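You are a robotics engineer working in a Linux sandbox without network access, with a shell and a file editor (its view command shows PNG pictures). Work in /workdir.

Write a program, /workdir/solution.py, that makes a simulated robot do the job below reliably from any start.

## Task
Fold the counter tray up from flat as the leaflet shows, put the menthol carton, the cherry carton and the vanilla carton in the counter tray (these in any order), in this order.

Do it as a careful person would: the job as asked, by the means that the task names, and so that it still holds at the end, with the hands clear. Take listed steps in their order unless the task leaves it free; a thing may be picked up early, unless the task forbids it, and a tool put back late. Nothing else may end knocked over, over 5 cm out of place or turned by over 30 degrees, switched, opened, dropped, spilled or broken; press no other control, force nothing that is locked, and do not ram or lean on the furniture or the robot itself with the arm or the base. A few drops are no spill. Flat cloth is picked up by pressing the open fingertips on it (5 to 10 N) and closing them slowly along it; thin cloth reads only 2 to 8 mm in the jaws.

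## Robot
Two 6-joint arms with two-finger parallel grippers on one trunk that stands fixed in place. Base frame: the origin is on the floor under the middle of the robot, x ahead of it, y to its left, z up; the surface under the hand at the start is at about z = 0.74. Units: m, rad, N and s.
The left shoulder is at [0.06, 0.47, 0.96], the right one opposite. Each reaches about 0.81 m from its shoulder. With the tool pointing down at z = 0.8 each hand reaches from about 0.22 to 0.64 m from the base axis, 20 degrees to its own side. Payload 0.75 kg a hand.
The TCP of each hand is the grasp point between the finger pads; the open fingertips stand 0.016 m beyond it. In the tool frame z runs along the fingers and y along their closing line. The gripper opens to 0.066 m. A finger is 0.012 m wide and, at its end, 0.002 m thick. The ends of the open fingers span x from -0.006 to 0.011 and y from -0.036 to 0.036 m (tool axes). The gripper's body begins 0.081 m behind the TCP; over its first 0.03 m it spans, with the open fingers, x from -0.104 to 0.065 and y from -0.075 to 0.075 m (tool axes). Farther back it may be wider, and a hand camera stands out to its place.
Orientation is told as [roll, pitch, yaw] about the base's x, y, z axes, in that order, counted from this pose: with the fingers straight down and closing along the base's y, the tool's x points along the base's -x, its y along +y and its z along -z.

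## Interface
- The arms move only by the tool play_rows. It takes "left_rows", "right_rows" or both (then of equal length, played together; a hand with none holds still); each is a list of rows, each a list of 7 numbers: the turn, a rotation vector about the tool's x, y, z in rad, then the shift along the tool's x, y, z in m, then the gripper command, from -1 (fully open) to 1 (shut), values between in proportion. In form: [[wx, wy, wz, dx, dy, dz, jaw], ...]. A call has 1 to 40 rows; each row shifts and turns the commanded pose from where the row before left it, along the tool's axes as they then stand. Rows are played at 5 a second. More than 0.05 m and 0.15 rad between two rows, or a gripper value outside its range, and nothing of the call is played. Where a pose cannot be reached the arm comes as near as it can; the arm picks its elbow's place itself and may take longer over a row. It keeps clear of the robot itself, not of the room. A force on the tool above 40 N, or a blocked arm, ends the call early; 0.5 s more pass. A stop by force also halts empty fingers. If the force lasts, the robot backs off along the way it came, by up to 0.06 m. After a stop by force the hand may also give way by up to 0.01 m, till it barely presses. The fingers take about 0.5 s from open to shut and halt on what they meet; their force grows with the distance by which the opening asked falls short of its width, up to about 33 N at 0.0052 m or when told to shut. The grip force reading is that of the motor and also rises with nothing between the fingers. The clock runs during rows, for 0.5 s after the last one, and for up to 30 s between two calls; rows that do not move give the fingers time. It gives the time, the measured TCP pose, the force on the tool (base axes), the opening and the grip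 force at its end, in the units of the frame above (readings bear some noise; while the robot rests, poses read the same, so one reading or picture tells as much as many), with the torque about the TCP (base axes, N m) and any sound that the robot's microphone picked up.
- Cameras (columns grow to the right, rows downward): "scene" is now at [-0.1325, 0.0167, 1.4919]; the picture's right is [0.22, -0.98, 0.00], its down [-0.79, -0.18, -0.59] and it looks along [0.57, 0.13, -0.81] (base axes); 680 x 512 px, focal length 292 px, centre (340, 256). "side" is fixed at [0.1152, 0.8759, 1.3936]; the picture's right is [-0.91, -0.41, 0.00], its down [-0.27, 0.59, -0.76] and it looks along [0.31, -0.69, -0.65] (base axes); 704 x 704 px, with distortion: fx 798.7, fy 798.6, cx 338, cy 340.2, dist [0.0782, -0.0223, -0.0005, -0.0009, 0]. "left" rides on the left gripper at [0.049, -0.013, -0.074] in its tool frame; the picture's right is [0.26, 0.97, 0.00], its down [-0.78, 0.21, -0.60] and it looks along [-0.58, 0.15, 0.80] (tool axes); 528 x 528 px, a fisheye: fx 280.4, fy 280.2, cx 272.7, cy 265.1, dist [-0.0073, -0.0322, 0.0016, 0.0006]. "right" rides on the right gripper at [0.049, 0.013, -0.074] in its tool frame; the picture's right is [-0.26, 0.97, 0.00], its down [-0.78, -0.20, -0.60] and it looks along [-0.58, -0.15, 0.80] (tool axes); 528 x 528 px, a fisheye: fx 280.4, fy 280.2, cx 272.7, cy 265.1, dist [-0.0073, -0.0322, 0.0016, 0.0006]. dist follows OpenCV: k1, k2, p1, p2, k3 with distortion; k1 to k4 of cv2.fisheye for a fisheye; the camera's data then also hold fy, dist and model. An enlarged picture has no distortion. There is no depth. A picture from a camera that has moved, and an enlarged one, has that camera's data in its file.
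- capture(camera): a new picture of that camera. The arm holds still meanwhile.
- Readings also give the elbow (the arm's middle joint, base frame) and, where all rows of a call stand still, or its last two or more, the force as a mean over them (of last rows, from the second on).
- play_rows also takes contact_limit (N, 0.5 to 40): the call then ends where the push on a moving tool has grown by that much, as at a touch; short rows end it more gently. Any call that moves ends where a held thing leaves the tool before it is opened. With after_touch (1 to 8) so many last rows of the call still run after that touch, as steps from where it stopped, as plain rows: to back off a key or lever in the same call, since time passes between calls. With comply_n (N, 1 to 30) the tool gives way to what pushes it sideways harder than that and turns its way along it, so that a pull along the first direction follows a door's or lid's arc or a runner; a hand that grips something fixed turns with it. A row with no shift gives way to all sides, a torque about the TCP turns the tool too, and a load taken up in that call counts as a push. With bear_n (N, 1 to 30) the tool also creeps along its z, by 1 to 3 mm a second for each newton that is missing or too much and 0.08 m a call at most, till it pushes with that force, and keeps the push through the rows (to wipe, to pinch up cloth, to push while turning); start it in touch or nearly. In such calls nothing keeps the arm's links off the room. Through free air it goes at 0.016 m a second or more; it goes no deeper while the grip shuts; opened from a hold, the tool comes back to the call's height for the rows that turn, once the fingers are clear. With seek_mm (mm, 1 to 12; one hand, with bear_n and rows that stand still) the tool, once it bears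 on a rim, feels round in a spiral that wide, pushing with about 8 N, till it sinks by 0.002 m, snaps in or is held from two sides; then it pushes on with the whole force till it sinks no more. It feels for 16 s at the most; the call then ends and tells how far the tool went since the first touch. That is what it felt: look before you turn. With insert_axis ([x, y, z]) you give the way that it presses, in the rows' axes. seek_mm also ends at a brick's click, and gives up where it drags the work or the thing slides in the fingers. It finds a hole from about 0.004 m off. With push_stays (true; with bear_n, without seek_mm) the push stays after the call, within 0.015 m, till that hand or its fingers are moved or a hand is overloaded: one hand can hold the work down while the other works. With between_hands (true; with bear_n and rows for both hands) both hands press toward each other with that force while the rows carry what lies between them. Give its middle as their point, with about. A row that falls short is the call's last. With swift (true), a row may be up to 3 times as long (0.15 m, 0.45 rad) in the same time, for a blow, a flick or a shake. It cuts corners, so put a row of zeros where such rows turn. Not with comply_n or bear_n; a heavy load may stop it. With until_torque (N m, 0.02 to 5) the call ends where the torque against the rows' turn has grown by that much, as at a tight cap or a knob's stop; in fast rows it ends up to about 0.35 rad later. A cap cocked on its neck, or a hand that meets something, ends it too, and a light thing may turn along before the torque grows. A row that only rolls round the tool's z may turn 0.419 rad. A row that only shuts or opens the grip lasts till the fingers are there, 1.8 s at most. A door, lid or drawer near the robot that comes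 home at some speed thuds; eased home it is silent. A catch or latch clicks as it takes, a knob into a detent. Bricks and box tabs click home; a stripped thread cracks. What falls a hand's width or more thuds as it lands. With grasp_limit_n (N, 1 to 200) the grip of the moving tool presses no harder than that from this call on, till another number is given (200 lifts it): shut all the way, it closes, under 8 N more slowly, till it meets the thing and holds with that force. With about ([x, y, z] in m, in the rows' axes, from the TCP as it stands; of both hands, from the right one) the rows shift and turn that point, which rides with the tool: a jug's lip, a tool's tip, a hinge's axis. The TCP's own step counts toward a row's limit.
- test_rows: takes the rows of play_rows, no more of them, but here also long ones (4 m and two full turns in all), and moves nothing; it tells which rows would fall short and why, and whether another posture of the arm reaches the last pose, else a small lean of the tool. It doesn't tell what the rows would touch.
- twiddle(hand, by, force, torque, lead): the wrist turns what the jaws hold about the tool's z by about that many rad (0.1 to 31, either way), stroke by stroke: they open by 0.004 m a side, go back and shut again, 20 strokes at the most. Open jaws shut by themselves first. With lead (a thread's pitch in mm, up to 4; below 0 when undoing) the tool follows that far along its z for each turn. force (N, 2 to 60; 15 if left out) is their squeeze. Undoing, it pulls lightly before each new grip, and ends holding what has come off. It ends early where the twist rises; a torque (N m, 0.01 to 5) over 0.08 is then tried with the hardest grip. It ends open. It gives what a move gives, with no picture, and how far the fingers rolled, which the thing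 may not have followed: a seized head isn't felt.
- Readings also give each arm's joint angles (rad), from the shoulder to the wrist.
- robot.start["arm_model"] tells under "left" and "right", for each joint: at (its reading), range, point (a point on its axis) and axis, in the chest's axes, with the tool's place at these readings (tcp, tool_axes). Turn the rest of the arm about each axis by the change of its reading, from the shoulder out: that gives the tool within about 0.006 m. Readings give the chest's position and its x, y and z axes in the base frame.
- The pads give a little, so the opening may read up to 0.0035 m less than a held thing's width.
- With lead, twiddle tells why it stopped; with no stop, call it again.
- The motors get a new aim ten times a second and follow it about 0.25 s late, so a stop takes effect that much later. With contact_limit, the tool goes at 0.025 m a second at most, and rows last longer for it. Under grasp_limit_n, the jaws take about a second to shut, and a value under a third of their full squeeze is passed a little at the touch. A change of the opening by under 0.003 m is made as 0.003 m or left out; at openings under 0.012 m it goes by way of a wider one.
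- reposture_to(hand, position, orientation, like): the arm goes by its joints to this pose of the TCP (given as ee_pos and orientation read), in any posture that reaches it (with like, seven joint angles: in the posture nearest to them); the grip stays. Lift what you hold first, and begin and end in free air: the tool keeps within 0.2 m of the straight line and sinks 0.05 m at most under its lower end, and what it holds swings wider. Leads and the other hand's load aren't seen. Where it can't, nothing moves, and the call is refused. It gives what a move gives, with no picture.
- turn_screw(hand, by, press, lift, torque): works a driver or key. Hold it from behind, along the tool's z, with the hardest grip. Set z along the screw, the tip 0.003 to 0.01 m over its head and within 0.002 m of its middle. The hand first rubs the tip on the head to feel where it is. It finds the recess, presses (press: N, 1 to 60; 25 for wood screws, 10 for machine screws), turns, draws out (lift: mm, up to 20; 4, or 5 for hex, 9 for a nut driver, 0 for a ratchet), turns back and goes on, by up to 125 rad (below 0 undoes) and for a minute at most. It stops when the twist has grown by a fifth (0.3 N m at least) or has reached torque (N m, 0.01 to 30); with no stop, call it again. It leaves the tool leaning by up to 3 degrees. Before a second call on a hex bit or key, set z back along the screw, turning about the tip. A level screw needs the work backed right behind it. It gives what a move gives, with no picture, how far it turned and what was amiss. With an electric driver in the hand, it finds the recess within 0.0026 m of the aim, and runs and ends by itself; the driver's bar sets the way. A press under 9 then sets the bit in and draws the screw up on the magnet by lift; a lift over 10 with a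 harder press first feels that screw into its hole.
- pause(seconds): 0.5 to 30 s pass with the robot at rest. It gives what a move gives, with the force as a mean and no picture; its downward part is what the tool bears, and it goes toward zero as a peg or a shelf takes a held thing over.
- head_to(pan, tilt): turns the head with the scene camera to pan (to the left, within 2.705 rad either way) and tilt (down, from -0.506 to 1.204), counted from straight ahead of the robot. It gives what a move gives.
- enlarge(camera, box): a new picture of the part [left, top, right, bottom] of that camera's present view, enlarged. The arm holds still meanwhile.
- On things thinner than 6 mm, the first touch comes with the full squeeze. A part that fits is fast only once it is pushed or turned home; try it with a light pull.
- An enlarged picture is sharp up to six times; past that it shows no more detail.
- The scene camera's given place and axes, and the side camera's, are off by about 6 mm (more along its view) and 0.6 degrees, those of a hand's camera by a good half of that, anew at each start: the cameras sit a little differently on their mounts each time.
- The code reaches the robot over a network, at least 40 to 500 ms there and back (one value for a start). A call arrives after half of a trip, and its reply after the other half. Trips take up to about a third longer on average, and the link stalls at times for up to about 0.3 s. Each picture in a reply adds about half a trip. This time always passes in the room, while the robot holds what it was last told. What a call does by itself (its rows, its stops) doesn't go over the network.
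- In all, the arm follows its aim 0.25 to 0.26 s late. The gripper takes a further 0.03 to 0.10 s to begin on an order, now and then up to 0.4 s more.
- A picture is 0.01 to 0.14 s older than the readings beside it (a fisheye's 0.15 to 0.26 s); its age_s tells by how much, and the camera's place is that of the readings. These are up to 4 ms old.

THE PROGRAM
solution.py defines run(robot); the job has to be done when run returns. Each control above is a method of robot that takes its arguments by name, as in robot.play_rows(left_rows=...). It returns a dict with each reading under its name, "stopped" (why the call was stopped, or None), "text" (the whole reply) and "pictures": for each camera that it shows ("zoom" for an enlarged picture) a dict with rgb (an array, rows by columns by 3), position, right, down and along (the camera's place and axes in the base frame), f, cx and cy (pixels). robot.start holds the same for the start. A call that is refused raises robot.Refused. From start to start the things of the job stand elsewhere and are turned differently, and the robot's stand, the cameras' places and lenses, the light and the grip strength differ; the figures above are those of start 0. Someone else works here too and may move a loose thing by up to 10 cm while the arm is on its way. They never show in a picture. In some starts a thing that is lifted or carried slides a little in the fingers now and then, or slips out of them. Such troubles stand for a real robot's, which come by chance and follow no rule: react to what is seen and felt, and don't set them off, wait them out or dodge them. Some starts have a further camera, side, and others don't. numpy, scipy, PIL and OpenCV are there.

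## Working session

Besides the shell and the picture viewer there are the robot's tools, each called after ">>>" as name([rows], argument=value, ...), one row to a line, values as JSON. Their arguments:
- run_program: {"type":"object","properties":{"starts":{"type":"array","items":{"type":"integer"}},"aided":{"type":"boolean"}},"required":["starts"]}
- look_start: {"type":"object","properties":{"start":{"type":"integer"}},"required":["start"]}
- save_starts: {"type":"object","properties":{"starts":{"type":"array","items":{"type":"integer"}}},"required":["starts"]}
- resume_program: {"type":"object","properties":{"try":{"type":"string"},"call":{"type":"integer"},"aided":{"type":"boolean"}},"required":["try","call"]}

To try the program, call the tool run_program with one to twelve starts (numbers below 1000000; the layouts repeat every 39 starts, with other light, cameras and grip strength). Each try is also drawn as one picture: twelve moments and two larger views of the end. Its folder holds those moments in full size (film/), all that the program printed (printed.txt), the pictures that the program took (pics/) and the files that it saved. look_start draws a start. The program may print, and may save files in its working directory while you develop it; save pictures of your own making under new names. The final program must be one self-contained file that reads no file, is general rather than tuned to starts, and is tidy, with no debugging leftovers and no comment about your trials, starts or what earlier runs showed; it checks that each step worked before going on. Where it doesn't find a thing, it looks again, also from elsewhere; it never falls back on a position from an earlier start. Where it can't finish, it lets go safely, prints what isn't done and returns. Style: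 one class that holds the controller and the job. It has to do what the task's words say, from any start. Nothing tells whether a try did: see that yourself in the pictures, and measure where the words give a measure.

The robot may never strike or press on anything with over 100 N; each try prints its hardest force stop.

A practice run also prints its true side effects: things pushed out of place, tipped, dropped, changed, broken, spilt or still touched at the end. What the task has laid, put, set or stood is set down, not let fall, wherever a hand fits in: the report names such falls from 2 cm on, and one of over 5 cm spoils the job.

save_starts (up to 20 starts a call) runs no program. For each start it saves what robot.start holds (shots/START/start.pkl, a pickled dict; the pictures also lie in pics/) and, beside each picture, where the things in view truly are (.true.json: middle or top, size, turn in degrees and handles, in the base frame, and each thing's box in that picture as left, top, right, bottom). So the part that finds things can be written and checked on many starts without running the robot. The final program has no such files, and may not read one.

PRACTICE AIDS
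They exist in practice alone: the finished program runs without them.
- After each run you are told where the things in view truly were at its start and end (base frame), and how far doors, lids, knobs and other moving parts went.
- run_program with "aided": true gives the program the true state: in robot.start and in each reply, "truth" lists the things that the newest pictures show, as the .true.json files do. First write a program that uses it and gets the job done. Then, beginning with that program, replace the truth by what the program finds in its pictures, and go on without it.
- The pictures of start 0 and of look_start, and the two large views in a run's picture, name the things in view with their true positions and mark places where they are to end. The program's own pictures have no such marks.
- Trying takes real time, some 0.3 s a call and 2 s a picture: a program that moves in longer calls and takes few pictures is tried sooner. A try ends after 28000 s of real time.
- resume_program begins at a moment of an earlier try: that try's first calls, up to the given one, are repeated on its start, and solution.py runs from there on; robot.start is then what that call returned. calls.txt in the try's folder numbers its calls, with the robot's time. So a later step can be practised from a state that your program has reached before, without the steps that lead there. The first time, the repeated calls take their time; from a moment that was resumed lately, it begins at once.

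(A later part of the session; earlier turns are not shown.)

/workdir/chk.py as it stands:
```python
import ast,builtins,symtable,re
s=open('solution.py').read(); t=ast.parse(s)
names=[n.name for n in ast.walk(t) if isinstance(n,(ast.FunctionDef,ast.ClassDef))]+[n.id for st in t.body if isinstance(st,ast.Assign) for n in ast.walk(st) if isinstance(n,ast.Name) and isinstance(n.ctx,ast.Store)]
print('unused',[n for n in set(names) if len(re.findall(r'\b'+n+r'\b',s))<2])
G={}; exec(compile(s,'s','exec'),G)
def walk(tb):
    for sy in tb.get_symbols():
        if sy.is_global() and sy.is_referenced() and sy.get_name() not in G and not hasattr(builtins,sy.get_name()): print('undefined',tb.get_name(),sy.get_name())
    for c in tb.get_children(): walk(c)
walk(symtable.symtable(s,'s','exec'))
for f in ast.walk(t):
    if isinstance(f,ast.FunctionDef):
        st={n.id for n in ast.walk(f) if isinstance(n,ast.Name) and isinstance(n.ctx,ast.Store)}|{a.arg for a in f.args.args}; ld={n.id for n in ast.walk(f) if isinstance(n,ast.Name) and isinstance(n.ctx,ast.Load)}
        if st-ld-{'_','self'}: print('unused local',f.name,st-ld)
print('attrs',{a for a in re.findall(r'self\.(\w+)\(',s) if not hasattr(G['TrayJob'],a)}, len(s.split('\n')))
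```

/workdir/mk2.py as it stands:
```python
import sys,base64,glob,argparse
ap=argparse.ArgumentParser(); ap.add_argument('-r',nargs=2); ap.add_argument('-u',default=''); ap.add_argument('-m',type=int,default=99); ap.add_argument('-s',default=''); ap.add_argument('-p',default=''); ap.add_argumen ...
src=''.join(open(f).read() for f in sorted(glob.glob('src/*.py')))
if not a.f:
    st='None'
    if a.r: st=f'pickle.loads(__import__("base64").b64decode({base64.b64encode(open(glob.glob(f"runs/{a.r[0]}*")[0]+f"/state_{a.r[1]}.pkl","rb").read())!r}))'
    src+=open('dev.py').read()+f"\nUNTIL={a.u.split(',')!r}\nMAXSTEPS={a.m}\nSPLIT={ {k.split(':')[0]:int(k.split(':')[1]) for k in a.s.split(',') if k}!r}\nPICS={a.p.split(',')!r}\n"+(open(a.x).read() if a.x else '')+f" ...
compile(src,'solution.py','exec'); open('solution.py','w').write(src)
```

```bash
cd /workdir; python3 mk2.py -f; python3 chk.py; wc solution.py; sed -n 1,620p solution.py
```

```text
unused ['__init__']
undefined top sv
undefined top su
undefined top name
undefined top u
undefined top k
undefined top crease
undefined top panel
undefined top s
undefined top x
undefined top y
undefined top z
attrs set() 1692
 1691 11183 90293 solution.py
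"""Fold a roll-end counter tray up from its flat blank and put three cartons into it.

Lengths are in metres and fold angles in degrees. The tray's own frame has u along its length
(towards the left arm), v across it (towards the robot) and z up from the table top.
"""
import itertools
import re
from collections import Counter
from contextlib import suppress
from types import SimpleNamespace

import cv2
import numpy as np
from scipy import ndimage
from scipy.optimize import least_squares
from scipy.spatial.transform import Rotation

TABLE = 0.74
X, Y, Z = np.eye(3)
SIGNS = (1, -1)


def unit(vector):
    vector = np.asarray(vector, float)
    return vector / np.linalg.norm(vector, axis=-1, keepdims=True)


def turn(rotvec):
    return cv2.Rodrigues(np.asarray(rotvec, float))[0]


def rotvec_of(matrix):
    return Rotation.from_matrix(matrix).as_rotvec()


def spin(axis, degrees):
    return turn(np.radians(degrees) * np.asarray(axis, float))


def sind(degrees):
    return np.sin(np.radians(degrees))


def cosd(degrees):
    return np.cos(np.radians(degrees))


def ramp(first, last, step):
    """Even steps, none longer than step, from just after first up to last."""
    return np.linspace(first, last, int(np.ceil(abs(last - first) / step - 1e-9)) + 1)[1:]


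# ---------------------------------------------------------------------------------------------
# The blank and the cartons

CARD, PIVOT = 0.003, 0.001
FLOOR_U, FLOOR_V = 0.1159, 0.0624
EAR_U = 0.112
WALL, OUTER, TOP = 0.0526, 0.053, 0.0067
CARTON = np.array([0.07, 0.044, 0.044])

# A point on each crease and its axis, in the flat blank.
CREASES = {('wall', sv): (sv * FLOOR_V * Y, sv * X) for sv in SIGNS}
CREASES.update({('ear', su, sv): (su * EAR_U * X, -su * Y) for su in SIGNS for sv in SIGNS})
CREASES.update({(name, su): (su * u * X, -su * Y) for su in SIGNS for name, u in (
    ('outer', FLOOR_U), ('top', FLOOR_U + OUTER), ('inner', FLOOR_U + OUTER + TOP))})
# A state of the tray is x, y, yaw and then the fold angle of each crease.
FOLD = {crease: 3 + k for k, crease in enumerate(CREASES)}


def make_panel(outline_mm, creases, signs=(1, 1), solid=True):
    """A convex slab of card: its face planes, which of them are teal, and points on its edges."""
    corners = np.c_[np.array(outline_mm) * signs / 1000, np.zeros(len(outline_mm))]
    top = CARD if solid else CARD + 1e-4
    planes, teal, edges = [[0, 0, 1, top], [0, 0, -1, 0]], [solid, solid], []
    for a, b in zip(corners, np.roll(corners, -1, 0)):
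        normal = np.cross(unit(b - a), Z)
        normal *= np.sign(normal @ (a - corners.mean(0)))
        planes.append([*normal, normal @ a])
        teal.append(any(max(abs(np.cross(p - at, axis)[2]) for p in (a, b)) < 1e-6 for at, axis in CREASES.values()))
        count = int(np.linalg.norm(b - a) / 0.005)
        edges += [(a + (b - a) * (k + 0.5) / count + z * Z, unit(b - a), teal[-1])
                  for k in range(count) for z in (0, top)]
    points, tangents, on_crease = map(np.array, zip(*edges))
    return SimpleNamespace(creases=creases, corners=corners, points=points, tangents=tangents, on_crease=on_crease,
                           planes=np.array(planes + planes[:8 - len(planes)]), teal=np.resize(teal, 8))


def make_blank():
    def box(u0, u1, v0, v1):
        return [(u0, v0), (u1, v0), (u1, v1), (u0, v1)]

    ear = [(112, 113), (144, 111), (168.9, 97.3), (168.9, 68.3), (165.3, 64.6), (112, 64.4)]
    panels = [make_panel(box(-115.9, 115.9, -62.4, 62.4), [])]
    for s in SIGNS:
        flap = [('outer', s), ('top', s), ('inner', s)]
        panels += [make_panel(box(-112, 112, 62.4, 115), [('wall', s)], (1, s)),
                   make_panel(box(115.9, 168.9, -63.2, 63.2), flap[:1], (s, 1)),
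                   make_panel(box(168.9, 175.6, -59.3, 59.3), flap[:2], (s, 1)),
                   make_panel([(175.6, -59.3), (226, -56.3), (226, 56.3), (175.6, 59.3)], flap, (s, 1))]
        for sv in SIGNS:
            panels += [make_panel(ear, [('wall', sv), ('ear', s, sv)], (s, sv)),
                       make_panel(box(226, 229, 20.5, 44.5), flap, (s, sv), solid=False),
                       make_panel(box(106.2, 110.8, 19.8, 45.4), [], (s, sv), solid=False)]
    return panels


PANELS = make_blank()
ON_CREASE = np.concatenate([panel.on_crease for panel in PANELS])


def lying(pose):
    """Origin and axes of something that lies on the table at x, y, yaw."""
    return np.array([pose[0], pose[1], TABLE]), spin(Z, pose[2])


def place(panel, state):
    """Origin and axes that carry a panel from the flat blank to where it is in this state."""
    origin, axes = lying(state)
    for crease in panel.creases:
        at, axis = CREASES[crease]
        at = at + Z * PIVOT
        folded = axes @ spin(axis, state[FOLD[crease]])
        origin, axes = origin + (axes - folded) @ at, folded
    return origin, axes


def cast(eye, targets, state, panels):
    """For rays from eye through targets: the depth of the first hit (1 at the target), and if it is teal."""
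    depth, teal = np.full(len(targets), np.inf), np.zeros(len(targets), bool)
    rays = (targets - eye).T.astype('f4')
    for panel in panels:
        origin, axes = place(panel, state)
        normals = panel.planes[:, :3] @ axes.T
        slope = normals.astype('f4') @ rays + np.float32(1e-12)
        meet = (panel.planes[:, 3] - normals @ (eye - origin)).astype('f4')[:, None] / slope
        entering = np.where(slope < 0, meet, 0)
        enter = entering.max(0)
        hit = (enter < np.where(slope > 0, meet, np.inf).min(0)) & (enter < depth)
        depth[hit], teal[hit] = enter[hit], panel.teal[entering[:, hit].argmax(0)]
    return depth, teal


def edge_points(state):
    placed = [(panel, *place(panel, state)) for panel in PANELS]
    return (np.vstack([origin + panel.points @ axes.T for panel, origin, axes in placed]),
            np.vstack([panel.tangents @ axes.T for panel, _, axes in placed]))


def carton_corners(pose):
    origin, axes = lying(pose)
    return origin + (np.array(list(itertools.product((-0.5, 0.5), (-0.5, 0.5), (0, 1)))) * CARTON) @ axes.T


# ---------------------------------------------------------------------------------------------
# Seeing. A camera is a pair: its position and its axes (right, down, along) as columns.

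# Tests on (green - red) and (blue - green), as shares of the brightness, with the table as white.
CARTON_COLOURS = {'menthol': lambda green, blue: (green > 0.06) & (blue < 0.015 - 0.2 * green),
                  'cherry': lambda green, blue: (green < -0.08) & (blue > -0.03),
                  'vanilla': lambda green, blue: (np.abs(green + 0.03) < 0.06) & (blue < -0.08)}


def camera_of(picture):
    axes = np.column_stack([picture['right'], picture['down'], picture['along']])
    return np.array(picture['position'], float), Rotation.from_matrix(axes).as_matrix()


def moved(camera, change):
    return camera[0] + change[:3], turn(change[3:6]) @ camera[1]


def project(picture, camera, points):
    seen = (points - camera[0]) @ camera[1]
    flat, depth = seen[..., :2], seen[..., 2:]
    if picture.get('model') == 'fisheye':
        radius = np.linalg.norm(flat, axis=-1, keepdims=True) + 1e-12
        angle = np.minimum(np.arctan2(radius, depth), 1.4)
        flat = flat / radius * angle * np.polyval([*picture['dist'][::-1], 1], angle ** 2)
    else:
        flat = flat / depth
    return flat * [picture['f'], picture.get('fy', picture['f'])] + [picture['cx'], picture['cy']]


def sample(image, pixels):
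    pixels = pixels.astype('f4')
    return cv2.remap(image.astype('f4'), pixels[..., 0], pixels[..., 1], cv2.INTER_LINEAR)


def table_grid(centre, half, step):
    xs, ys = (middle + np.arange(-round(h / step), round(h / step) + 1) * step for middle, h in zip(centre, half))
    return np.stack(np.meshgrid(xs, ys, [TABLE], indexing='ij'), -1)[:, :, 0]


def shadow(eye, points):
    """Where the rays from eye through points meet the table."""
    return eye + (points - eye) * (eye[2] - TABLE) / (eye[2] - points[..., 2:])


def disc(radius):
    return cv2.getStructuringElement(cv2.MORPH_ELLIPSE, (2 * radius + 1,) * 2)


def opened(mask, radius):
    return cv2.morphologyEx(mask.astype('u1'), cv2.MORPH_OPEN, disc(radius)) > 0


def grown(mask, radius):
    return cv2.dilate(mask.astype('u1'), disc(radius)) > 0


def blobs(mask, least):
    labels, _ = ndimage.label(mask)
    sizes = np.bincount(labels.ravel())[1:]
    return [labels == k + 1 for k in np.argsort(-sizes) if sizes[k] >= least]


def read_colours(picture, camera):
    """The picture, with its colours balanced on the table top and sorted into kinds."""
    rgb = cv2.GaussianBlur(picture['rgb'].astype('f4'), (0, 0), 0.8)
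    table = sample(rgb, project(picture, camera, table_grid((0.42, 0), (0.14, 0.55), 0.005))).reshape(-1, 3)
    table = table[table.sum(1) > 0.75 * np.percentile(table.sum(1), 98)]
    red, green, blue = np.moveaxis(rgb / np.maximum(np.median(table, 0), 1), 2, 0)
    total = red + green + blue + 0.05
    view = dict(picture, level=green - red, light=total / 3, green=(green - red) / total, blue=(blue - green) / total)
    view['teal'] = (view['green'] > 0.1) & (view['blue'] > -0.025)
    bare = (view['light'] > 0.45) & (np.abs(view['green']) < 0.1) & (np.abs(view['blue']) < 0.045)
    view['clear'] = ~grown(opened(~view['teal'] & ~bare, 4), 2)
    view['evidence'] = np.where(view['teal'], 1, -1) * view['clear']
    return view


def render(eye, grid, state, panels, behind=None):
    """Depth and teal of these panels along the rays to a table grid, drawn over an earlier result."""
    depth, teal = [a.copy() for a in behind or (np.full(grid.shape[:2], np.inf), np.zeros(grid.shape[:2], bool))]
    for panel in panels:
        origin, axes = place(panel, state)
        cells = (shadow(eye, origin + panel.corners @ axes.T) - grid[0, 0])[:, :2] / (grid[1, 1] - grid[0, 0])[:2]
        low, high = np.maximum([cells.min(0) - 3, cells.max(0) + 4], 0).astype(int)
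        window = np.s_[low[0]:high[0], low[1]:high[1]]
        shape = depth[window].shape
        near, colour = (a.reshape(shape) for a in cast(eye, grid[window].reshape(-1, 3), state, [panel]))
        teal[window] = np.where(near < depth[window], colour, teal[window])
        depth[window] = np.minimum(near, depth[window])
    return depth, teal


def search_tray(view, camera, state, reach, yaws):
    """The state with the tray moved to where its outline matches best within reach of where it is."""
    step = 0.003
    small = table_grid(state[:2], (0.27, 0.27), step)
    large = table_grid(state[:2], 0.27 + np.asarray(reach), step)
    evidence = sample(view['evidence'], project(view, camera, large))
    best = (-np.inf, None)
    for yaw in yaws:
        trial = np.r_[state[:2], yaw, state[3:]]
        covered = np.isfinite(render(camera[0], small, trial, PANELS)[0])
        scores = cv2.matchTemplate(evidence, (1.5 * covered - 0.5 * grown(covered, 5)).astype('f4'), cv2.TM_CCORR)
        _, score, _, (column, row) = cv2.minMaxLoc(scores)
        if score > best[0]:
            trial[:2] += large[row, column, :2] - small[0, 0, :2]
            best = score, trial
    return best[1]


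def rolled(bend):
    """How a bend of an end flap is shared by its top crease and its inner crease."""
    top = min(max(bend - 13, bend / 2), 90)
    return top, bend - top


def fold_options(state):
    """The folds that each part may have come to. A wall never falls far back, and an end hides its ears."""
    options = {('wall', sv): np.arange(max(state[FOLD['wall', sv]] - 20, 0), 112, 2) for sv in SIGNS}
    for su in SIGNS:
        if state[FOLD['outer', su]] < 15:
            options.update({('ear', su, sv): np.arange(-70, 124, 3) for sv in SIGNS})
        options['outer', su] = [(outer, *rolled(bend)) for outer in range(0, 96, 6) for bend in range(0, 181, 12)]
    return options


def scan_folds(view, camera, state, parts):
    """The state with each of these parts set, in turn, to that of its folds which matches the picture best."""
    grid = table_grid(state[:2] + [0.03, 0], (0.24, 0.28), 0.0015)
    evidence = sample(view['evidence'], project(view, camera, grid))
    state = state.copy()
    for part, options in parts.items():
        columns = [FOLD[name, part[1]] for name in ('outer', 'top', 'inner')] if part[0] == 'outer' else [FOLD[part]]
        moving = [panel for panel in PANELS if part in panel.creases]
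        rest = render(camera[0], grid, state, [panel for panel in PANELS if part not in panel.creases])
        options, scores = [state[columns].copy(), *options], []
        for option in options:
            state[columns] = option
            scores.append(evidence[render(camera[0], grid, state, moving, rest)[1]].sum())
        scores[0] += 20
        state[columns] = options[np.argmax(scores)]
    return state


def step_along(image, pixels, normals, reach, least, accept):
    """Where the image falls most steeply along each normal, among the places that accept allows."""
    steps = np.arange(-reach - 4, reach + 4.1, 0.5)
    line = pixels[:, None] + steps[:, None] * normals[:, None]
    profile, steps = sample(image, line), steps[8:-8]
    fall = (profile[:, 6:-10] - profile[:, 10:-6]) * accept(line[:, 3:-13], line[:, 16:])
    peak = np.argmax(fall * (1 - 0.3 * np.abs(steps) / reach), 1)
    rows, around = np.arange(len(peak))[:, None], np.clip(peak, 2, len(steps) - 3)[:, None] + np.arange(-2, 3)
    weights = np.maximum(fall[rows, around] - 0.6 * fall[rows, around].max(1, keepdims=True), 0) + 1e-9
    offsets = (weights * steps[around]).sum(1) / weights.sum(1)
    return pixels + offsets[:, None] * normals, fall[rows[:, 0], peak] > least


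def edge_normals(pixels, along, outward):
    """Unit normals of edges in a picture, from points a little along each edge and a little outside it."""
    normals = unit(along - pixels)[:, ::-1] * [1, -1]
    return normals * np.sign(((outward - pixels) * normals).sum(1, keepdims=True))


def settle(distances, change, spread, scale):
    """Robust Gauss-Newton steps on distances(change) with a prior; gives the change and its information."""
    free = np.flatnonzero(spread)
    start = distances(change)
    slopes = np.column_stack([(distances(change + 1e-3 * spread * (np.arange(len(spread)) == k)) - start) / 1e-3
                              for k in free]) / scale
    change, step = change.copy(), np.zeros(len(free))
    for _ in range(5):
        misses = start / scale + slopes @ step
        weighted = slopes.T / (1 + misses ** 2)
        information = weighted @ slopes + np.eye(len(free))
        step -= np.linalg.solve(information, weighted @ misses + change[free] / spread[free] + step)
    change[free] += step * spread[free]
< truncated lines 346-357 >
...  pixels = project(view, lens, points)
        hidden_by = (1 - np.minimum(depth_a, depth_b)) * np.linalg.norm(points - lens[0], axis=1)
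        kept = (teal_a != teal_b) & (hidden_by < 0.003) & (sample(view['clear'], pixels[None])[0] > 0.99)
        if kept.sum() < 20:
            return SimpleNamespace(camera=camera, state=state, count=0, share=0)
        outward = points + aside * np.where(teal_a, -1, 1)[:, None]
        normals = edge_normals(*(project(view, lens, p[kept]) for p in (points, points + 1e-3 * tangents, outward)))
        targets, found = step_along(
            view['level'], pixels[kept], normals, reach, 0.05,
            lambda inner, outer: (sample(view['teal'], inner) > 0.5) & (sample(view['clear'], outer) > 0.99))
        # The outside of a crease is rounded, so its outline lies a little within the slabs.
        inset = (points - outward) * ON_CREASE[:, None]

        def distances(change):
            now = project(view, moved(camera, change), (edge_points(state + change[6:])[0] + inset)[kept])
            return ((now - targets) * normals).sum(1)[found]

        change, information, misses = settle(distances, change, spread, max(0.6, reach / 5))
    count = (misses < 1.3).sum()
    return SimpleNamespace(camera=moved(camera, change), state=state + change[6:], information=information,
                           count=count, share=count / kept.sum())


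def spread_of(camera=(0, 0), pose=(0, 0), folds=0):
    """How far a fit may move the camera's place and aim, the tray's place and yaw, and the folds."""
    return np.r_[np.repeat(camera, 3), pose[0], pose[0], pose[1], np.full(len(FOLD), folds)]


def fit_tray(view, camera, state, loose, refolded):
    """Fit the tray's pose and its loose creases to a picture, both as if it had moved and as if it had been folded."""
    parts = {part: options for part, options in fold_options(state).items() if refolded and part in loose}
    fits, free = [], np.array([crease in loose for crease in FOLD])
    for start in [state] + [scan_folds(view, camera, state, parts)] * bool(parts):
        start = search_tray(view, camera, start, (0.12, 0.12), start[2] + np.arange(-24, 25, 4))
        fit = fit_edges(view, camera, start, spread_of(pose=(0.01, 3), folds=1 * free), (12, 8, 5))
        for _ in range(2):
            start, settled = scan_folds(view, camera, fit.state, parts), fit.state
            fit = fit_edges(view, camera, start, spread_of(pose=(0.005, 2), folds=3 * free), (7, 5, 3, 3))
            if np.abs(start - settled).max() < 5:
                break
        fits.append(fit)
    return max(fits, key=lambda fit: fit.count * fit.share)


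def fit_mount(picture, gap, mount):
    """How a hand's camera truly sits on the tool, from the outline of the open fingers in its picture."""
    edges = [((0.008, gap / 2 + 0.0021), (0.204, 0.422, -1), np.linspace(0.003, 0.028, 12), 1),
             ((0.008, gap / 2), (-1, 0, 0), np.linspace(0.002, 0.008, 5), -1),
             ((-0.0018, gap / 2), (-0.352, 0.096, -1), np.linspace(0.004, 0.05, 12), -1)]
    points, along, outward = np.array([
        (np.array([*corner, 0.01575]) + k * np.array(way) + 1e-4 * np.array([(0, 0, 0), way, out * Y])) * [1, side, 1]
        for side in SIGNS for corner, way, places, out in edges for k in places]).swapaxes(0, 1)
    light = cv2.GaussianBlur(picture['rgb'].astype('f4').max(2), (0, 0), 0.7)
    change = np.zeros(6)
    for reach in (25, 20, 12, 8, 4, 3):
        pixels = [project(picture, moved(mount, change), p) for p in (points, along, outward)]
        normals = edge_normals(*pixels)
        targets, found = step_along(-light, pixels[0], normals, reach, 15, lambda inner, _: sample(light, inner) < 75)
        change, information, _ = settle(
            lambda change: ((project(picture, moved(mount, change), points) - targets) * normals).sum(1)[found],
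            change, np.array([0.005, 0.004, 0.006, 0.004, 0.004, 0.004]), max(0.5, reach / 8))
    return change, information


def map_table(view, camera):
    """How much room each place on the table top has, and the front corners of the leaflet's stand if it is seen."""
    step = 0.004
    grid = table_grid((0.55, 0), (0.4, 0.72), step)
    pixels = project(view, camera, grid)
    light, green, blue = (cv2.GaussianBlur(sample(view[k], pixels), (0, 0), 1) for k in ('light', 'green', 'blue'))
    middle = (np.abs(grid - [0.41, 0, TABLE]) < [0.06, 0.4, 1]).all(2)
    top = (light > 0.6) & (np.abs(green) < 0.02) & (np.abs(blue) < 0.02) & middle
    for _ in range(3):
        trend = [grid @ np.linalg.lstsq(grid[top], tint[top], rcond=None)[0] for tint in (green, blue)]
        top = (light > 0.55) & (np.abs(green - trend[0]) < 0.012) & (np.abs(blue - trend[1]) < 0.011)
        top = np.any([blob for blob in blobs(opened(top, 2), 100) if (blob & middle).any()], 0)
    outline = cv2.convexHull(np.argwhere(top)[:, ::-1].astype('i4'))
    extent = cv2.fillConvexPoly(np.zeros(top.shape, 'u1'), outline, 1) > 0
    paper = opened((light > 0.55) & (blue - trend[1] > 0.011) & (np.abs(green) < 0.06), 1) & ~grown(~extent, 4)
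    corners = None
    for blob in blobs(opened(ndimage.binary_fill_holes(grown(paper, 1)), 4), 600)[:1]:
        points = grid[blob & paper]
        corners = np.array([points[np.argmin(points @ [1, side * 0.7, 0])] for side in SIGNS])
        extent &= ~grown(blob, 2)
    return SimpleNamespace(grid=grid, step=step, room=step * ndimage.distance_transform_edt(extent), stand=corners)


def find_carton(view, camera, grid, name, allowed=lambda _: True):
    """x, y, yaw of the carton whose outline best explains a patch of its colour, or None."""
    step = grid[1, 0, 0] - grid[0, 0, 0]
    pixels = project(view, camera, grid)
    mask = sample(CARTON_COLOURS[name](view['green'], view['blue']) & (view['light'] > 0.12), pixels) > 0.5
    mask = opened(mask, 1)
    ways = np.array([(cosd(a), sind(a), 0) for a in range(0, 360, 10)]).T
    best = (np.inf, None)
    for blob in blobs(grown(mask, round(0.004 / step)), 0.002 / step ** 2)[:6]:
        points = grid[blob & mask]
        bounds = (points @ ways).max(0) + step / 2
        middle = points.mean(0) + (camera[0] - points.mean(0)) * CARTON[2] / 2 / (camera[0][2] - TABLE)
        if not allowed(middle):
            continue

        def misses(pose):
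            return ((shadow(camera[0], carton_corners(pose)) @ ways).max(0) - bounds) / 0.002

        for yaw in range(0, 180, 30):
            fit = least_squares(misses, [*middle[:2], yaw], loss='soft_l1', x_scale=[0.001, 0.001, 2])
            if fit.cost < min(best[0], 110):
                best = fit.cost, fit.x
    return best[1]


# ---------------------------------------------------------------------------------------------
# The arms. A side is 1 for the left arm and -1 for the right one.

HAND = {1: 'left', -1: 'right'}
DOWN = np.diag([-1., 1, -1])
FLANGE = np.array([[0, 0, 1], [0, 1, 0], [-1, 0, 0.]])
UPPER_ARM, ELBOW_OFFSET, FOREARM, WRIST = np.hypot(0.3, 0.06), np.arctan2(0.06, 0.3), 0.3, 0.2
JOINT_RANGE = np.array([[-3.054, -1.815, 0.035, -3.054, -1.83, -3.054], [3.054, 1.2217, 3.107, 3.054, 2.199, 3.054]])
# How soft each joint is, in rad per N m, and how far its friction holds it off its aim, in rad and in rad per N m.
COMPLIANCE = np.array([7, 2.8, 2.2, 9, 8, 30]) * 1e-3
FRICTION, LOAD_FRICTION = np.array([[3, 10, 3, 3, 4, 3], [1, 1.3, 1.1, 1, 1, 0]]) * 1e-3
FINGERTIP, TIP_WIDTH = np.array([0.003, 0, 0.01575]), 0.012
OPEN, TOGETHER, SHUT = 0.066, 0.0007, 0
# Corners of a finger and of the gripper's body in the tool frame. The nose is the part that stands out along -x.
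FINGER = ((0.003, 0.002, 0.016), (0.003, 0.008, 0.002), (0.003, 0.014, -0.012),
          (-0.02, 0.026, -0.04), (0.02, 0.026, -0.04))
BODY = np.array([(x, s * y, z) for s in SIGNS for x, y, z in (
    (-0.03, 0.077, -0.07), (0.025, 0.077, -0.07), (-0.03, 0.077, -0.1), (0.025, 0.077, -0.1), (0.065, 0.03, -0.066),
    (0.065, 0.03, -0.1), (-0.03, 0.03, -0.07), (-0.065, 0.025, -0.081), (-0.104, 0.025, -0.081), (-0.125, 0.025, -0.12),
    (-0.04, 0.04, -0.15), (0.04, 0.04, -0.15), (-0.04, 0.04, -0.22), (0.04, 0.04, -0.22))])


def shoulder(side):
    return np.array([0.06, 0.47 * side, 0.96])


def forward(side, q):
    """TCP, tool axes, elbow and wrist for six joint angles."""
    waist = turn(-side * q[0] * Z)
    elbow = shoulder(side) + waist @ turn((q[1] + ELBOW_OFFSET) * Y) @ Z * UPPER_ARM
    forearm = waist @ turn((q[1] + q[2] - np.pi / 2) * Y)
    wrist = elbow + forearm[:, 0] * FOREARM
    axes = forearm @ turn(-side * q[3] * X) @ turn(q[4] * Y) @ turn(-side * q[5] * X) @ FLANGE
    return wrist + WRIST * axes[:, 2], axes, elbow, wrist


def inverse(side, position, axes):
    """The elbow-up joint angles of a tool pose, or None beyond the arm's length."""
    wrist = position - WRIST * axes[:, 2] - shoulder(side)
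    length = np.linalg.norm(wrist)
    if length > UPPER_ARM + FOREARM - 1e-4:
        return None
    heading, rise = np.arctan2(wrist[1], wrist[0]), np.arcsin(wrist[2] / length)
    bend = [np.arccos((a ** 2 + length ** 2 - b ** 2) / (2 * a * length))
            for a, b in ((UPPER_ARM, FOREARM), (FOREARM, UPPER_ARM))]
    lift, pitch = np.pi / 2 - rise - bend[0] - ELBOW_OFFSET, bend[1] - rise
    rest = (turn(heading * Z) @ turn(pitch * Y)).T @ axes @ FLANGE.T
    return np.array([-side * heading, lift, pitch - lift + np.pi / 2, -side * np.arctan2(rest[1, 0], -rest[2, 0]),
                     np.arccos(np.clip(rest[0, 0], -1, 1)), -side * np.arctan2(rest[0, 1], rest[0, 2])])


def joint_torques(side, q, force=0 * Z, lever=0 * Z):
    """Torques that bear the arm's weight and push with a force at a lever from the TCP."""
    offset = forward(side, q)[1].T @ lever

    def work(q):
        position, axes, elbow, wrist = forward(side, q)
        hand = wrist + axes @ [-0.012, 0, 0.085]
        return np.array([9.81 * (0.93 * elbow + 0.45 * wrist + 0.9 * hand)[2], force @ (position + axes @ offset)])

    return (np.array([work(q + 1e-6 * step) for step in np.eye(6)]) - work(q)).T / 1e-6


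def aim(tip, axes, gap, finger=0 * Z, force=0 * Z):
    """A waypoint: the tip of the finger on the side that finger points to, or else the middle between the tips."""
    offset = FINGERTIP + Y * np.sign(axes[:, 1] @ finger) * gap / 2
    return SimpleNamespace(position=tip - axes @ offset, tip=tip, axes=axes, gap=gap, force=force)


def varied(point, shift=0 * Z, **changes):
    return SimpleNamespace(**{**vars(point), 'position': point.position + shift, 'tip': point.tip + shift, **changes})


def reachable(side, point):
    q = inverse(side, point.position, point.axes)
    if q is None or q[2] < 0.45 or q[4] < 0.15:
        return False
    return (q > JOINT_RANGE[0] + 0.06).all() and (q < JOINT_RANGE[1] - 0.06).all()


def between(start, end, step, angle):
    """Poses from just after start up to end, on a straight line, in steps no longer than these."""
    swing = rotvec_of(start[1].T @ end[1])
    count = max(1, int(np.ceil(max(np.linalg.norm(end[0] - start[0]) / step, np.linalg.norm(swing) / angle))))
    return [(start[0] + (end[0] - start[0]) * k, start[1] @ turn(swing * k)) for k in np.arange(1, count + 1) / count]


def line(start, end, step=0.015):
    poses = between((start.position, start.axes), (end.position, end.axes), step, 0.11)
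    return [varied(end, position - end.position, axes=axes) for position, axes in poses]


def blend(start, end, step):
    """A straight way on which the opening changes evenly too."""
    path = line(start, end, step)
    return [varied(point, gap=gap) for point, gap in zip(path, np.linspace(start.gap, end.gap, len(path) + 1)[1:])]


def swing(side, start, end):
    """A straight way on which the tool turns as its joints would, so that none runs into a limit."""
    first, last = (inverse(side, point.position, point.axes) for point in (start, end))
    if first is None or last is None:
        raise RuntimeError(f'the {HAND[side]} hand cannot reach that far')
    count = 1 + int(max(np.abs(last - first).max() / 0.1, np.linalg.norm(end.position - start.position) / 0.035))
    return [varied(end, (start.position - end.position) * (1 - k), axes=forward(side, first + (last - first) * k)[1])
            for k in np.arange(1, count + 1) / count]


def hull(point):
    """Points that outline the hand at a waypoint."""
    fingers = [(x, s * (point.gap / 2 + y), z) for s in SIGNS for x, y, z in FINGER]
    return point.position + np.vstack([fingers, BODY]) @ point.axes.T


def apart(first, second):
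    return np.linalg.norm(hull(first)[:, None] - hull(second), axis=2).min()


def local(pose, points):
    origin, axes = lying(pose)
    return (points - origin) @ axes


def carried(point, first, last):
    """The waypoint that keeps its place on a thing which goes from one pose on the table to another."""
    origin, axes = lying(last)
    position, tip = origin + local(first, np.array([point.position, point.tip])) @ axes.T
    return varied(point, position=position, tip=tip, axes=spin(Z, last[2] - first[2]) @ point.axes)


# ---------------------------------------------------------------------------------------------
# The job

# Poses from which a hand looks at the blank: to its side and towards the robot from the blank's middle, height,
# turn of the nose inward, lean outward and lean towards the robot.
VIEWS = ((0.2, 0.04, 0.18, 75, 5, 0), (0.18, 0.07, 0.14, 35, 15, 10), (0.17, -0.02, 0.1, 90, 22, -10),
         (0.17, 0.05, 0.11, 0, 10, 0), (0.2, 0, 0.08, 0, 35, 0), (0.13, 0.05, 0.07, -45, 12, -10),
         (0.12, -0.03, 0.08, -90, 12, 15), (0.12, 0, 0.08, -90, 25, 0), (0.14, 0.04, 0.07, 85, 10, 8))
UPRIGHT = 88
SLOT_PITCH = 0.064
GRIP_HEIGHT, GRIP_FORCE = 0.025, 18
MOST_TRIES = 12


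class TrayJob:
    """The controller of the two arms, and the job. A step that goes wrong raises RuntimeError."""

    def __init__(self, robot):
        self.robot = robot
        self.arms = {side: SimpleNamespace(
            offsets=np.zeros(6), load=np.zeros(6), bias=np.c_[[0, 0, 0, 3e-3, 2e-3, -2e-3], np.zeros(6)],
            doubt=np.array([np.diag(pair) ** 2 * 1e-6 for pair in ((2, 1), (3, 2), (3, 1.5), (3, 1), (3, 1), (4, 1))]),
            grips=None) for side in SIGNS}
        self.heard = ''
        self.note(robot.start)
        self.scene, self.scene_change = None, np.zeros(6)
        self.sightings, self.placements = [], []
        self.tray, self.bench, self.table, self.last_view = None, None, None, None
        self.loose = set()  # the creases that may stand at any angle: worked on, and not yet locked
        self.cartons, self.unseen = {}, []
        self.missed, self.dropped = set(), set()  # cartons that a hand's camera did not find, or that left the hand
        self.done, self.tries, self.wall_bias = set(), Counter(), {sv: 0 for sv in SIGNS}

    # -- Moving the arms ----------------------------------------------------------------------

    def note(self, reply):
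```

```bash
cd /workdir; sed -n 620,1000p solution.py
```

```text
    def note(self, reply):
        if 'left_ee_pos' in reply:
            for side, arm in self.arms.items():
                hand = HAND[side]
                axes = Rotation.from_euler('xyz', reply[hand + '_orientation']).as_matrix() @ DOWN
                q = inverse(side, np.array(reply[hand + '_ee_pos']), axes)
                arm.q = np.delete(reply[hand + '_joint angles'], 2) if q is None else q
                arm.gap, arm.push = reply[hand + '_finger_gap'], reply[hand + '_force'][2]
        self.heard += ' '.join(row for row in reply['text'].split('\n') if row.startswith('heard'))
        return reply

    def call(self, control, **arguments):
        try:
            return self.note(getattr(self.robot, control)(**arguments))
        except self.robot.Refused as refusal:
            raise RuntimeError(f'{control} was refused ({refusal})') from None

    def here(self, side, gap=None, finger=0 * Z):
        """The waypoint at which the hand truly is."""
        arm = self.arms[side]
        position, axes = forward(side, arm.q + arm.offsets)[:2]
        point = aim(0 * Z, axes, arm.aim.gap if gap is None else gap, finger)
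        return varied(point, position - point.position)

    def give(self, side, torques):
        """How far each joint sags under these torques, and the half width of its friction band."""
        bias = self.arms[side].bias
        return COMPLIANCE * torques + bias[:, 0], FRICTION + LOAD_FRICTION * np.abs(torques) + bias[:, 1]

    def plan(self, side, path, free):
        """Joint commands that lead the soft joints along a path, allowing for sag, friction and pushes."""
        arm = self.arms[side]
        goals = [inverse(side, point.position, point.axes) for point in path]
        if any(goal is None or (np.abs(goal - np.clip(goal, *JOINT_RANGE)) > 0.01).any() for goal in goals):
            raise RuntimeError(f'the {HAND[side]} hand cannot reach that far')
        q, commands = arm.q if free else arm.goal, [arm.command]
        arm.run, arm.travel = np.zeros(6), 0
        for point, goal in zip(path, np.array(goals) - arm.offsets):
            weight, load = joint_torques(side, goal, point.force, point.tip - point.position)
            sag, friction = self.give(side, weight + load)
            move = np.where(np.abs(goal - q) > 4e-4, goal - q, (load - arm.load) * 1e-3)
            moving = np.abs(move) > 4e-4
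            arm.run = np.where(moving, move + arm.run * (move * arm.run > 0), arm.run)
            arm.travel += np.abs(move).max()
            q = np.where(moving, goal, q)
            resting = np.clip(commands[-1], q + sag - friction, q + sag + friction)
            commands.append(np.clip(np.where(moving, q + sag + np.sign(move) * friction, resting), *JOINT_RANGE))
            arm.load, arm.goal = load, goal
        return commands

    def learn(self, side):
        """Kalman update of each joint's sag and friction from where a move through free air has ended."""
        arm = self.arms[side]
        sag, friction = self.give(side, joint_torques(side, arm.q)[0])
        misses = arm.command - arm.q - sag - np.sign(arm.run) * friction
        arm.doubt[:, 0, 0] += min(arm.travel, 1) * 0.003 ** 2
        for joint in np.flatnonzero((np.abs(arm.run) > 0.012) & (np.abs(misses) < 0.02)):
            row, doubt = np.array([1, np.sign(arm.run[joint])]), arm.doubt[joint]
            gain = doubt @ row / (row @ doubt @ row + 0.002 ** 2)
            arm.bias[joint] += gain * misses[joint]
            doubt -= np.outer(gain, row @ doubt)

    def play(self, paths, free=False, **options):
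        """Move the hands along their waypoints together; free tells that they touch nothing on the way."""
        count = max(map(len, paths.values()))
        paths = {side: list(path) + [path[-1]] * (count - len(path)) for side, path in paths.items()}
        commands = {side: self.plan(side, path, free) for side, path in paths.items()}
        poses = {side: [forward(side, q)[:2] for q in commands[side]] for side in paths}
        steps = []
        for k in range(count):
            parts = max(len(between(*pose[k:k + 2], 0.049, 0.148)) for pose in poses.values())
            steps += [(k, part / parts, (part + 1) / parts) for part in range(parts)]

        def pose_at(side, k, share):
            (start, axes), (end, last) = poses[side][k:k + 2]
            return start + (end - start) * share, axes @ turn(rotvec_of(axes.T @ last) * share)

        def row(side, k, first, last):
            (start, axes), (end, turned) = pose_at(side, k, first), pose_at(side, k, last)
            jaw = np.clip(1 - 2 * paths[side][k].gap / OPEN, -1, 1)
            return np.r_[rotvec_of(axes.T @ turned), (end - start) @ axes, jaw].tolist()

        for first in range(0, len(steps), 40):
            batch = steps[first:first + 40]
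            rows = {HAND[side] + '_rows': [row(side, *step) for step in batch] for side in paths}
            reply = self.call('play_rows', **rows, **options)
            for side in paths:
                k = batch[-1][0]
                self.arms[side].command, self.arms[side].aim = commands[side][k + 1], paths[side][k]
            if reply['stopped'] or 'out of reach' in reply['text']:
                return self.go_on(reply, paths, batch, free)
        for side in paths if free else ():
            self.learn(side)

    def go_on(self, reply, paths, batch, free):
        """After a stop: finish the move if a card merely yielded in the jaws, else give the step up."""
        aims = {side: [arm.aim] for side, arm in self.arms.items()}
        for side in SIGNS:
            self.take_stock(side)
        for side in SIGNS:
            self.anchor(side)
        row = re.search(r'stopped in row (\d+)', reply['text'])
        carrying = any(arm.grips == 'carton' for arm in self.arms.values())
        if carrying or not row or 'left the tool' not in str(reply['stopped']):
            raise RuntimeError(f'the move was stopped ({reply["stopped"] or "out of reach"})')
        k = batch[min(int(row[1]), len(batch) - 1)][0]
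        self.play({**aims, **{side: path[k:] for side, path in paths.items()}}, free)

    def take_stock(self, side):
        """Go on from the measured pose when the arm's command is no longer known."""
        arm = self.arms[side]
        arm.command = arm.q + self.give(side, joint_torques(side, arm.q)[0])[0]
        arm.goal, arm.load, arm.aim = arm.q, np.zeros(6), self.here(side)

    def anchor(self, side):
        """Rows are relative, so set the arm's command outright now and then."""
        command = np.clip(self.arms[side].command, *JOINT_RANGE)
        position, axes = forward(side, command)[:2]
        self.call('reposture_to', hand=HAND[side], position=position.tolist(), like=np.insert(command, 2, 0).tolist(),
                  orientation=Rotation.from_matrix(axes @ DOWN).as_euler('xyz').tolist())

    def go(self, side, point, step=0.015, free=True):
        self.play({side: line(self.arms[side].aim, point, step)}, free)

    def way_to(self, side, point):
        """Up to a height that clears everything on the table, across, and down to the waypoint."""
        flaps = [] if self.tray is None else [self.angle('outer', su) for su in SIGNS]
        height = TABLE + (0.15 if any(15 < flap < 80 for flap in flaps) else 0.1)
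        start = self.arms[side].aim
        up, over = (varied(p, Z * max(height - p.position[2], 0), force=0 * Z) for p in (start, point))
        return line(start, up, 0.025) + swing(side, up, over) + line(over, point, 0.025)

    def travel(self, points):
        self.play({side: self.way_to(side, point) for side, point in points.items()}, free=True)

    def lift(self, sides, height=0.08):
        """Take the pressure off and raise the hands straight up."""
        paths = {}
        for side in sides:
            eased = varied(self.arms[side].aim, 0.002 * Z, force=0 * Z)
            paths[side] = [eased] + line(eased, varied(eased, height * Z))
        self.play(paths)

    def park(self):
        """Both hands to where they hide nothing from the head's camera."""
        self.travel({side: aim(np.array([0.36, 0.46 * side, 0.96]), DOWN, OPEN) for side in SIGNS})
        for side in SIGNS:
            self.anchor(side)

    def press(self, points, force):
        """Lower the fingertips from just above these waypoints and bear down there."""
        points = {side: varied(point, Z * TIP_WIDTH / 2 * abs(point.axes[2, 0])) for side, point in points.items()}
        self.play({side: line(self.arms[side].aim, varied(point, 0.009 * Z), 0.012) for side, point in points.items()},
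                  free=True)
        self.play({side: [varied(point, z * Z) for z in (0.005, 0.002, 0)] for side, point in points.items()})
        holds = {side: self.here(side) for side in points}
        asked = dict.fromkeys(points, force)
        for side in points:
            self.arms[side].goal = self.arms[side].q
        for shares in ((0.5, 1), (1,), (1,)):
            self.play({side: [varied(holds[side], force=-Z * asked[side] * k) for k in shares] for side in points})
            if all(self.arms[side].push > force - 2 for side in points):
                return
            for side in points:
                asked[side] = min(asked[side] + max(force - self.arms[side].push, 0), force + 12)
        if any(self.arms[side].push < force / 2 for side in points):
            raise RuntimeError('the fingers found nothing to press on')

    def braced(self, side):
        """The hand's present hold, as a function of a further force that it is to withstand."""
        hold = self.arms[side].aim
        return lambda against=0 * Z: varied(hold, force=hold.force - against)

    def is_clear(self, side, point, *but):
        """Whether the hand reaches this waypoint and keeps off the robot's platform, the stand and the cartons."""
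        points = hull(point)
        if not reachable(side, point) or ((points[:, 0] < 0.185) & (points[:, 2] < 0.89)).any():
            return False
        if points[-len(BODY):, 2].min() < TABLE + 0.06 or self.stand_gap(points).min() < 0.012:
            return False
        return not any((np.abs(local(pose, points)) < CARTON * [0.5, 0.5, 1] + 0.004).all(1).any()
                       for name, pose in self.cartons.items() if name not in but)

    def stand_gap(self, points):
        """Distance of points from the leaflet's stand, a board that leans back from its front edge."""
        if self.table is None or self.table.stand is None:
            return np.ones(len(points))
        ends = self.table.stand
        along = unit(ends[1] - ends[0])
        beside, behind, above = ((points - ends.mean(0)) @ np.c_[along, np.cross(along, Z), Z]).T
        return np.max([np.abs(beside) - np.linalg.norm(ends[1] - ends[0]) / 2, 0.4 * above - behind, above - 0.27], 0)

    # -- Looking ------------------------------------------------------------------------------

    def at(self, u, v, z):
        return lying(self.tray)[0] + self.way(u, v, z)

    def way(self, u, v, z=0):
        return spin(Z, self.tray[2]) @ [u, v, z]

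    def angle(self, *crease):
        return self.tray[FOLD[crease]]

    def head_view(self, centre, half):
        """An enlarged picture from the head of a rectangle on the table, and its calibrated camera."""
        camera = moved(camera_of(self.scene), self.scene_change)
        pixels = project(self.scene, camera, table_grid(centre, half, 0.01).reshape(-1, 3))
        size = np.array(self.scene['rgb'].shape[1::-1])
        box = size * min((np.ptp(pixels, axis=0) / size).max(), 1)
        corner = np.clip((pixels.min(0) + pixels.max(0) - box) / 2, 0, size - box)
        reply = self.call('enlarge', camera='scene', box=np.r_[corner, corner + box].astype(int).tolist())
        return read_colours(reply['pictures']['zoom'], camera), camera

    def hand_camera(self, side, q, offsets, mount_change):
        position, axes = forward(side, q + offsets)[:2]
        mount = moved(self.arms[side].mount, mount_change)
        return position + axes @ mount[0], axes @ mount[1]

    def hand_view(self, side):
        arm = self.arms[side]
        picture = self.call('capture', camera=HAND[side])['pictures'][HAND[side]]
        camera = self.hand_camera(side, arm.q, arm.offsets, arm.mount_change)
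        return read_colours(picture, camera), camera

    def on_table(self, point, margin=0.):
        cell = np.round((point[:2] - self.table.grid[0, 0, :2]) / self.table.step).astype(int)
        return (cell >= 0).all() and (cell < self.table.room.shape).all() and self.table.room[tuple(cell)] > margin

    def survey(self):
        """Park the hands, map the table, and find the cartons and the tray."""
        self.park()
        view, camera = self.head_view((0.52, 0), (0.28, 0.6))
        self.table = map_table(view, camera)
        grid = table_grid((0.52, 0), (0.32, 0.66), 0.002)
        found = {name: find_carton(view, camera, grid, name, self.on_table) for name in CARTON_COLOURS}
        self.cartons.update({name: pose for name, pose in found.items() if pose is not None})
        self.unseen = [name for name, pose in found.items() if pose is None]
        if self.tray is not None and self.look_at_tray(True):
            return
        middle = np.r_[0.42, 0, 90, np.zeros(len(FOLD)) if self.tray is None else self.tray[3:]]
        for view, camera in itertools.chain([(view, camera)], self.look_around()):
            self.tray = search_tray(view, camera, middle, (0.25, 0.5), np.arange(0, 180, 4))
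            if self.look_at_tray(True):
                return
        raise RuntimeError('the tray was not found')

    def look_around(self):
        """Views of the table from above, part by part, through the hands' cameras."""
        for y, side in itertools.product((0.12, 0.4), SIGNS):
            self.travel({side: aim(np.array([0.33, side * y, TABLE + 0.25]), spin(Y, 15) @ DOWN, OPEN)})
            seen = self.hand_view(side)
            self.park()
            yield seen

    def look_at_tray(self, folds_too=False):
        """Follow the tray from where it was, and tell whether the picture bears the result out."""
        centre = self.tray
        for _ in range(2):
            view, camera = self.head_view(centre[:2] + [0.02, 0], (0.16, 0.27))
            fit = fit_tray(view, camera, np.r_[centre[:3], self.tray[3:]], self.loose, folds_too)
            if np.linalg.norm(fit.state[:2] - centre[:2]) < 0.04:
                break
            centre = fit.state
        share = fit.share
        if share < 0.6 and 'squared' not in self.done:
            # Before the calibration the camera's own error may be what spoils the match.
            share = fit_edges(view, camera, fit.state, spread_of(camera=(0.03, 0.05)), (12, 8, 5, 3, 3)).share
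        if share < 0.6:
            return False
        self.tray, self.last_view = fit.state, (view, camera)
        return True

    def follow_tray(self, within=0.012):
        """Look again in the course of a step, which can go on only if the tray has hardly moved."""
        before = self.tray
        if not self.look_at_tray():
            raise RuntimeError('the tray is not to be seen')
        if np.linalg.norm(self.tray[:2] - before[:2]) > within or abs(self.tray[2] - before[2]) > 6:
            raise RuntimeError('the tray has been moved')

    # -- Calibrating --------------------------------------------------------------------------

    def wake(self):
        """Measure how the hands' cameras sit, and turn the head to the table."""
        for side, arm in self.arms.items():
            picture = self.robot.start['pictures'][HAND[side]]
            position, axes = forward(side, arm.q)[:2]
            lens = camera_of(picture)
            arm.mount = (lens[0] - position) @ axes, axes.T @ lens[1]
            arm.mount_change, information = fit_mount(picture, arm.gap, arm.mount)
            arm.mount_prior = arm.mount_change, np.linalg.cholesky(information).T
            arm.aim = self.here(side, OPEN)
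            self.take_stock(side)
            self.anchor(side)
        self.call('head_to', pan=0, tilt=0.95)
        self.scene = self.call('capture', camera='scene')['pictures']['scene']

    def sight(self, side, view, camera):
        """Keep where a camera (side 0 is the head's) stands to the flat blank, if it sees enough of it."""
        fit = fit_edges(view, camera, self.tray, spread_of(camera=(0.03, 0.05)), (30, 20, 12, 8, 5, 3, 3))
        if fit.count > 80 and fit.share > 0.6:
            floor = np.repeat((0.001, 0.004) if side else (1e-4, 1e-4), 3)
            covariance = 4 * np.linalg.inv(fit.information) + np.diag(floor ** 2)
            self.sightings.append(SimpleNamespace(
                side=side, q=self.arms[side].q if side else None, camera=fit.camera, tray=self.tray[:3].copy(),
                placement=len(self.placements) - 1, weights=np.linalg.cholesky(np.linalg.inv(covariance)).T))

    def adjust(self):
        """Find the joints' offsets, the cameras' mounts and the blank's places that agree with all sightings."""
        def unpack(x):
            return {1: (x[:6], x[6:12]), -1: (x[12:18], x[18:24])}, x[24:30], x[30:].reshape(-1, 3)

        def misses(x):
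            arms, scene, placements = unpack(x)
            terms = [scene / np.repeat((0.01, 0.012), 3)]
            for side, (offsets, mount) in arms.items():
                expected, weights = self.arms[side].mount_prior
                terms += [offsets / np.repeat((0.015, 0.04), 3), weights @ (mount - expected)]
            for seen in self.sightings:
                position, axes = (self.hand_camera(seen.side, seen.q, *arms[seen.side]) if seen.side
                                  else moved(camera_of(self.scene), scene))
                origin, frame = lying(seen.tray)
                placement = placements[seen.placement]
                position = origin + frame @ local(placement, position)
                axes = spin(Z, seen.tray[2] - placement[2]) @ axes
                terms.append(seen.weights @ np.r_[position - seen.camera[0], rotvec_of(axes @ seen.camera[1].T)])
            return np.concatenate(terms)

        start = np.concatenate([part for arm in self.arms.values() for part in (arm.offsets, arm.mount_change)]
                               + [self.scene_change, *self.placements])
        result = least_squares(misses, start, loss='soft_l1', f_scale=2.5, x_scale='jac', max_nfev=15)
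        arms, self.scene_change, placements = unpack(result.x)
        self.placements, self.tray[:3] = list(placements), placements[-1]
        for side, arm in self.arms.items():
            arm.offsets, arm.mount_change = arms[side]
            arm.aim = self.here(side)

    def calibrate(self, stage, count):
        """Look at the flat blank from this many poses of each hand, and fit the arms and the cameras to that."""
        kept = len(self.sightings)
        self.placements.append(self.tray[:3].copy())
        self.sight(0, *self.last_view)
        for aside, back, height, yaw, outward, backward in VIEWS[:count]:
            points = {}
            for side in SIGNS:
                x, y = np.clip([self.tray[0] - back, side * self.tray[1] + aside], [0.3, 0], [0.42, 0.5])
                axes = spin(-side * X, outward) @ spin(-Y, backward) @ spin(-side * Z, yaw) @ DOWN
                point = aim(np.array([x, side * y, TABLE + height]), axes, OPEN)
                if self.is_clear(side, point):
                    points[side] = point
            if points:
                self.travel(points)
                for side in points:
                    self.sight(side, *self.hand_view(side))
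                self.adjust()
        self.park()
        try:
            self.follow_tray(within=0.004)
        except RuntimeError:
            del self.sightings[kept:]
            raise
        if not all(sum(seen.side == side for seen in self.sightings) >= 2 for side in SIGNS):
            raise RuntimeError('a hand saw too little of the blank')
        self.done.add(stage)

    # -- Bringing the tray to where both hands can work on it -----------------------------------

    def choose_bench(self):
        """The x, y, yaw for the tray that keeps it on the table, off the stand and within reach."""
        def cost(pose):
            origin, axes = lying(pose)
            far = origin + np.array([(u, -0.115, 0) for u in np.linspace(-0.165, 0.165, 12)]) @ axes.T
            near = origin + np.array([(u, 0.115, 0) for u in (-0.06, 0.06)]) @ axes.T
            floor = origin + np.array([(u, FLOOR_V, 0) for u in (-FLOOR_U, FLOOR_U)]) @ axes.T
            gap = self.stand_gap(far).min()
            return (abs(pose[0] - 0.395) + abs(pose[1]) / 2 + abs(pose[2] - 90) / 1000
                    + 2 * max(0.05 - gap, 0) + 20 * max(0.02 - gap, 0) + 4 * max(0.265 - near[:, 0].min(), 0)
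                    + sum(0.02 for corner in floor for margin in (0, 0.01, 0.02) if not self.on_table(corner, margin)))

        poses = itertools.product(np.arange(0.35, 0.431, 0.005), np.arange(-0.06, 0.061, 0.02), range(74, 107, 4))
        return np.array(min(poses, key=cost))
```

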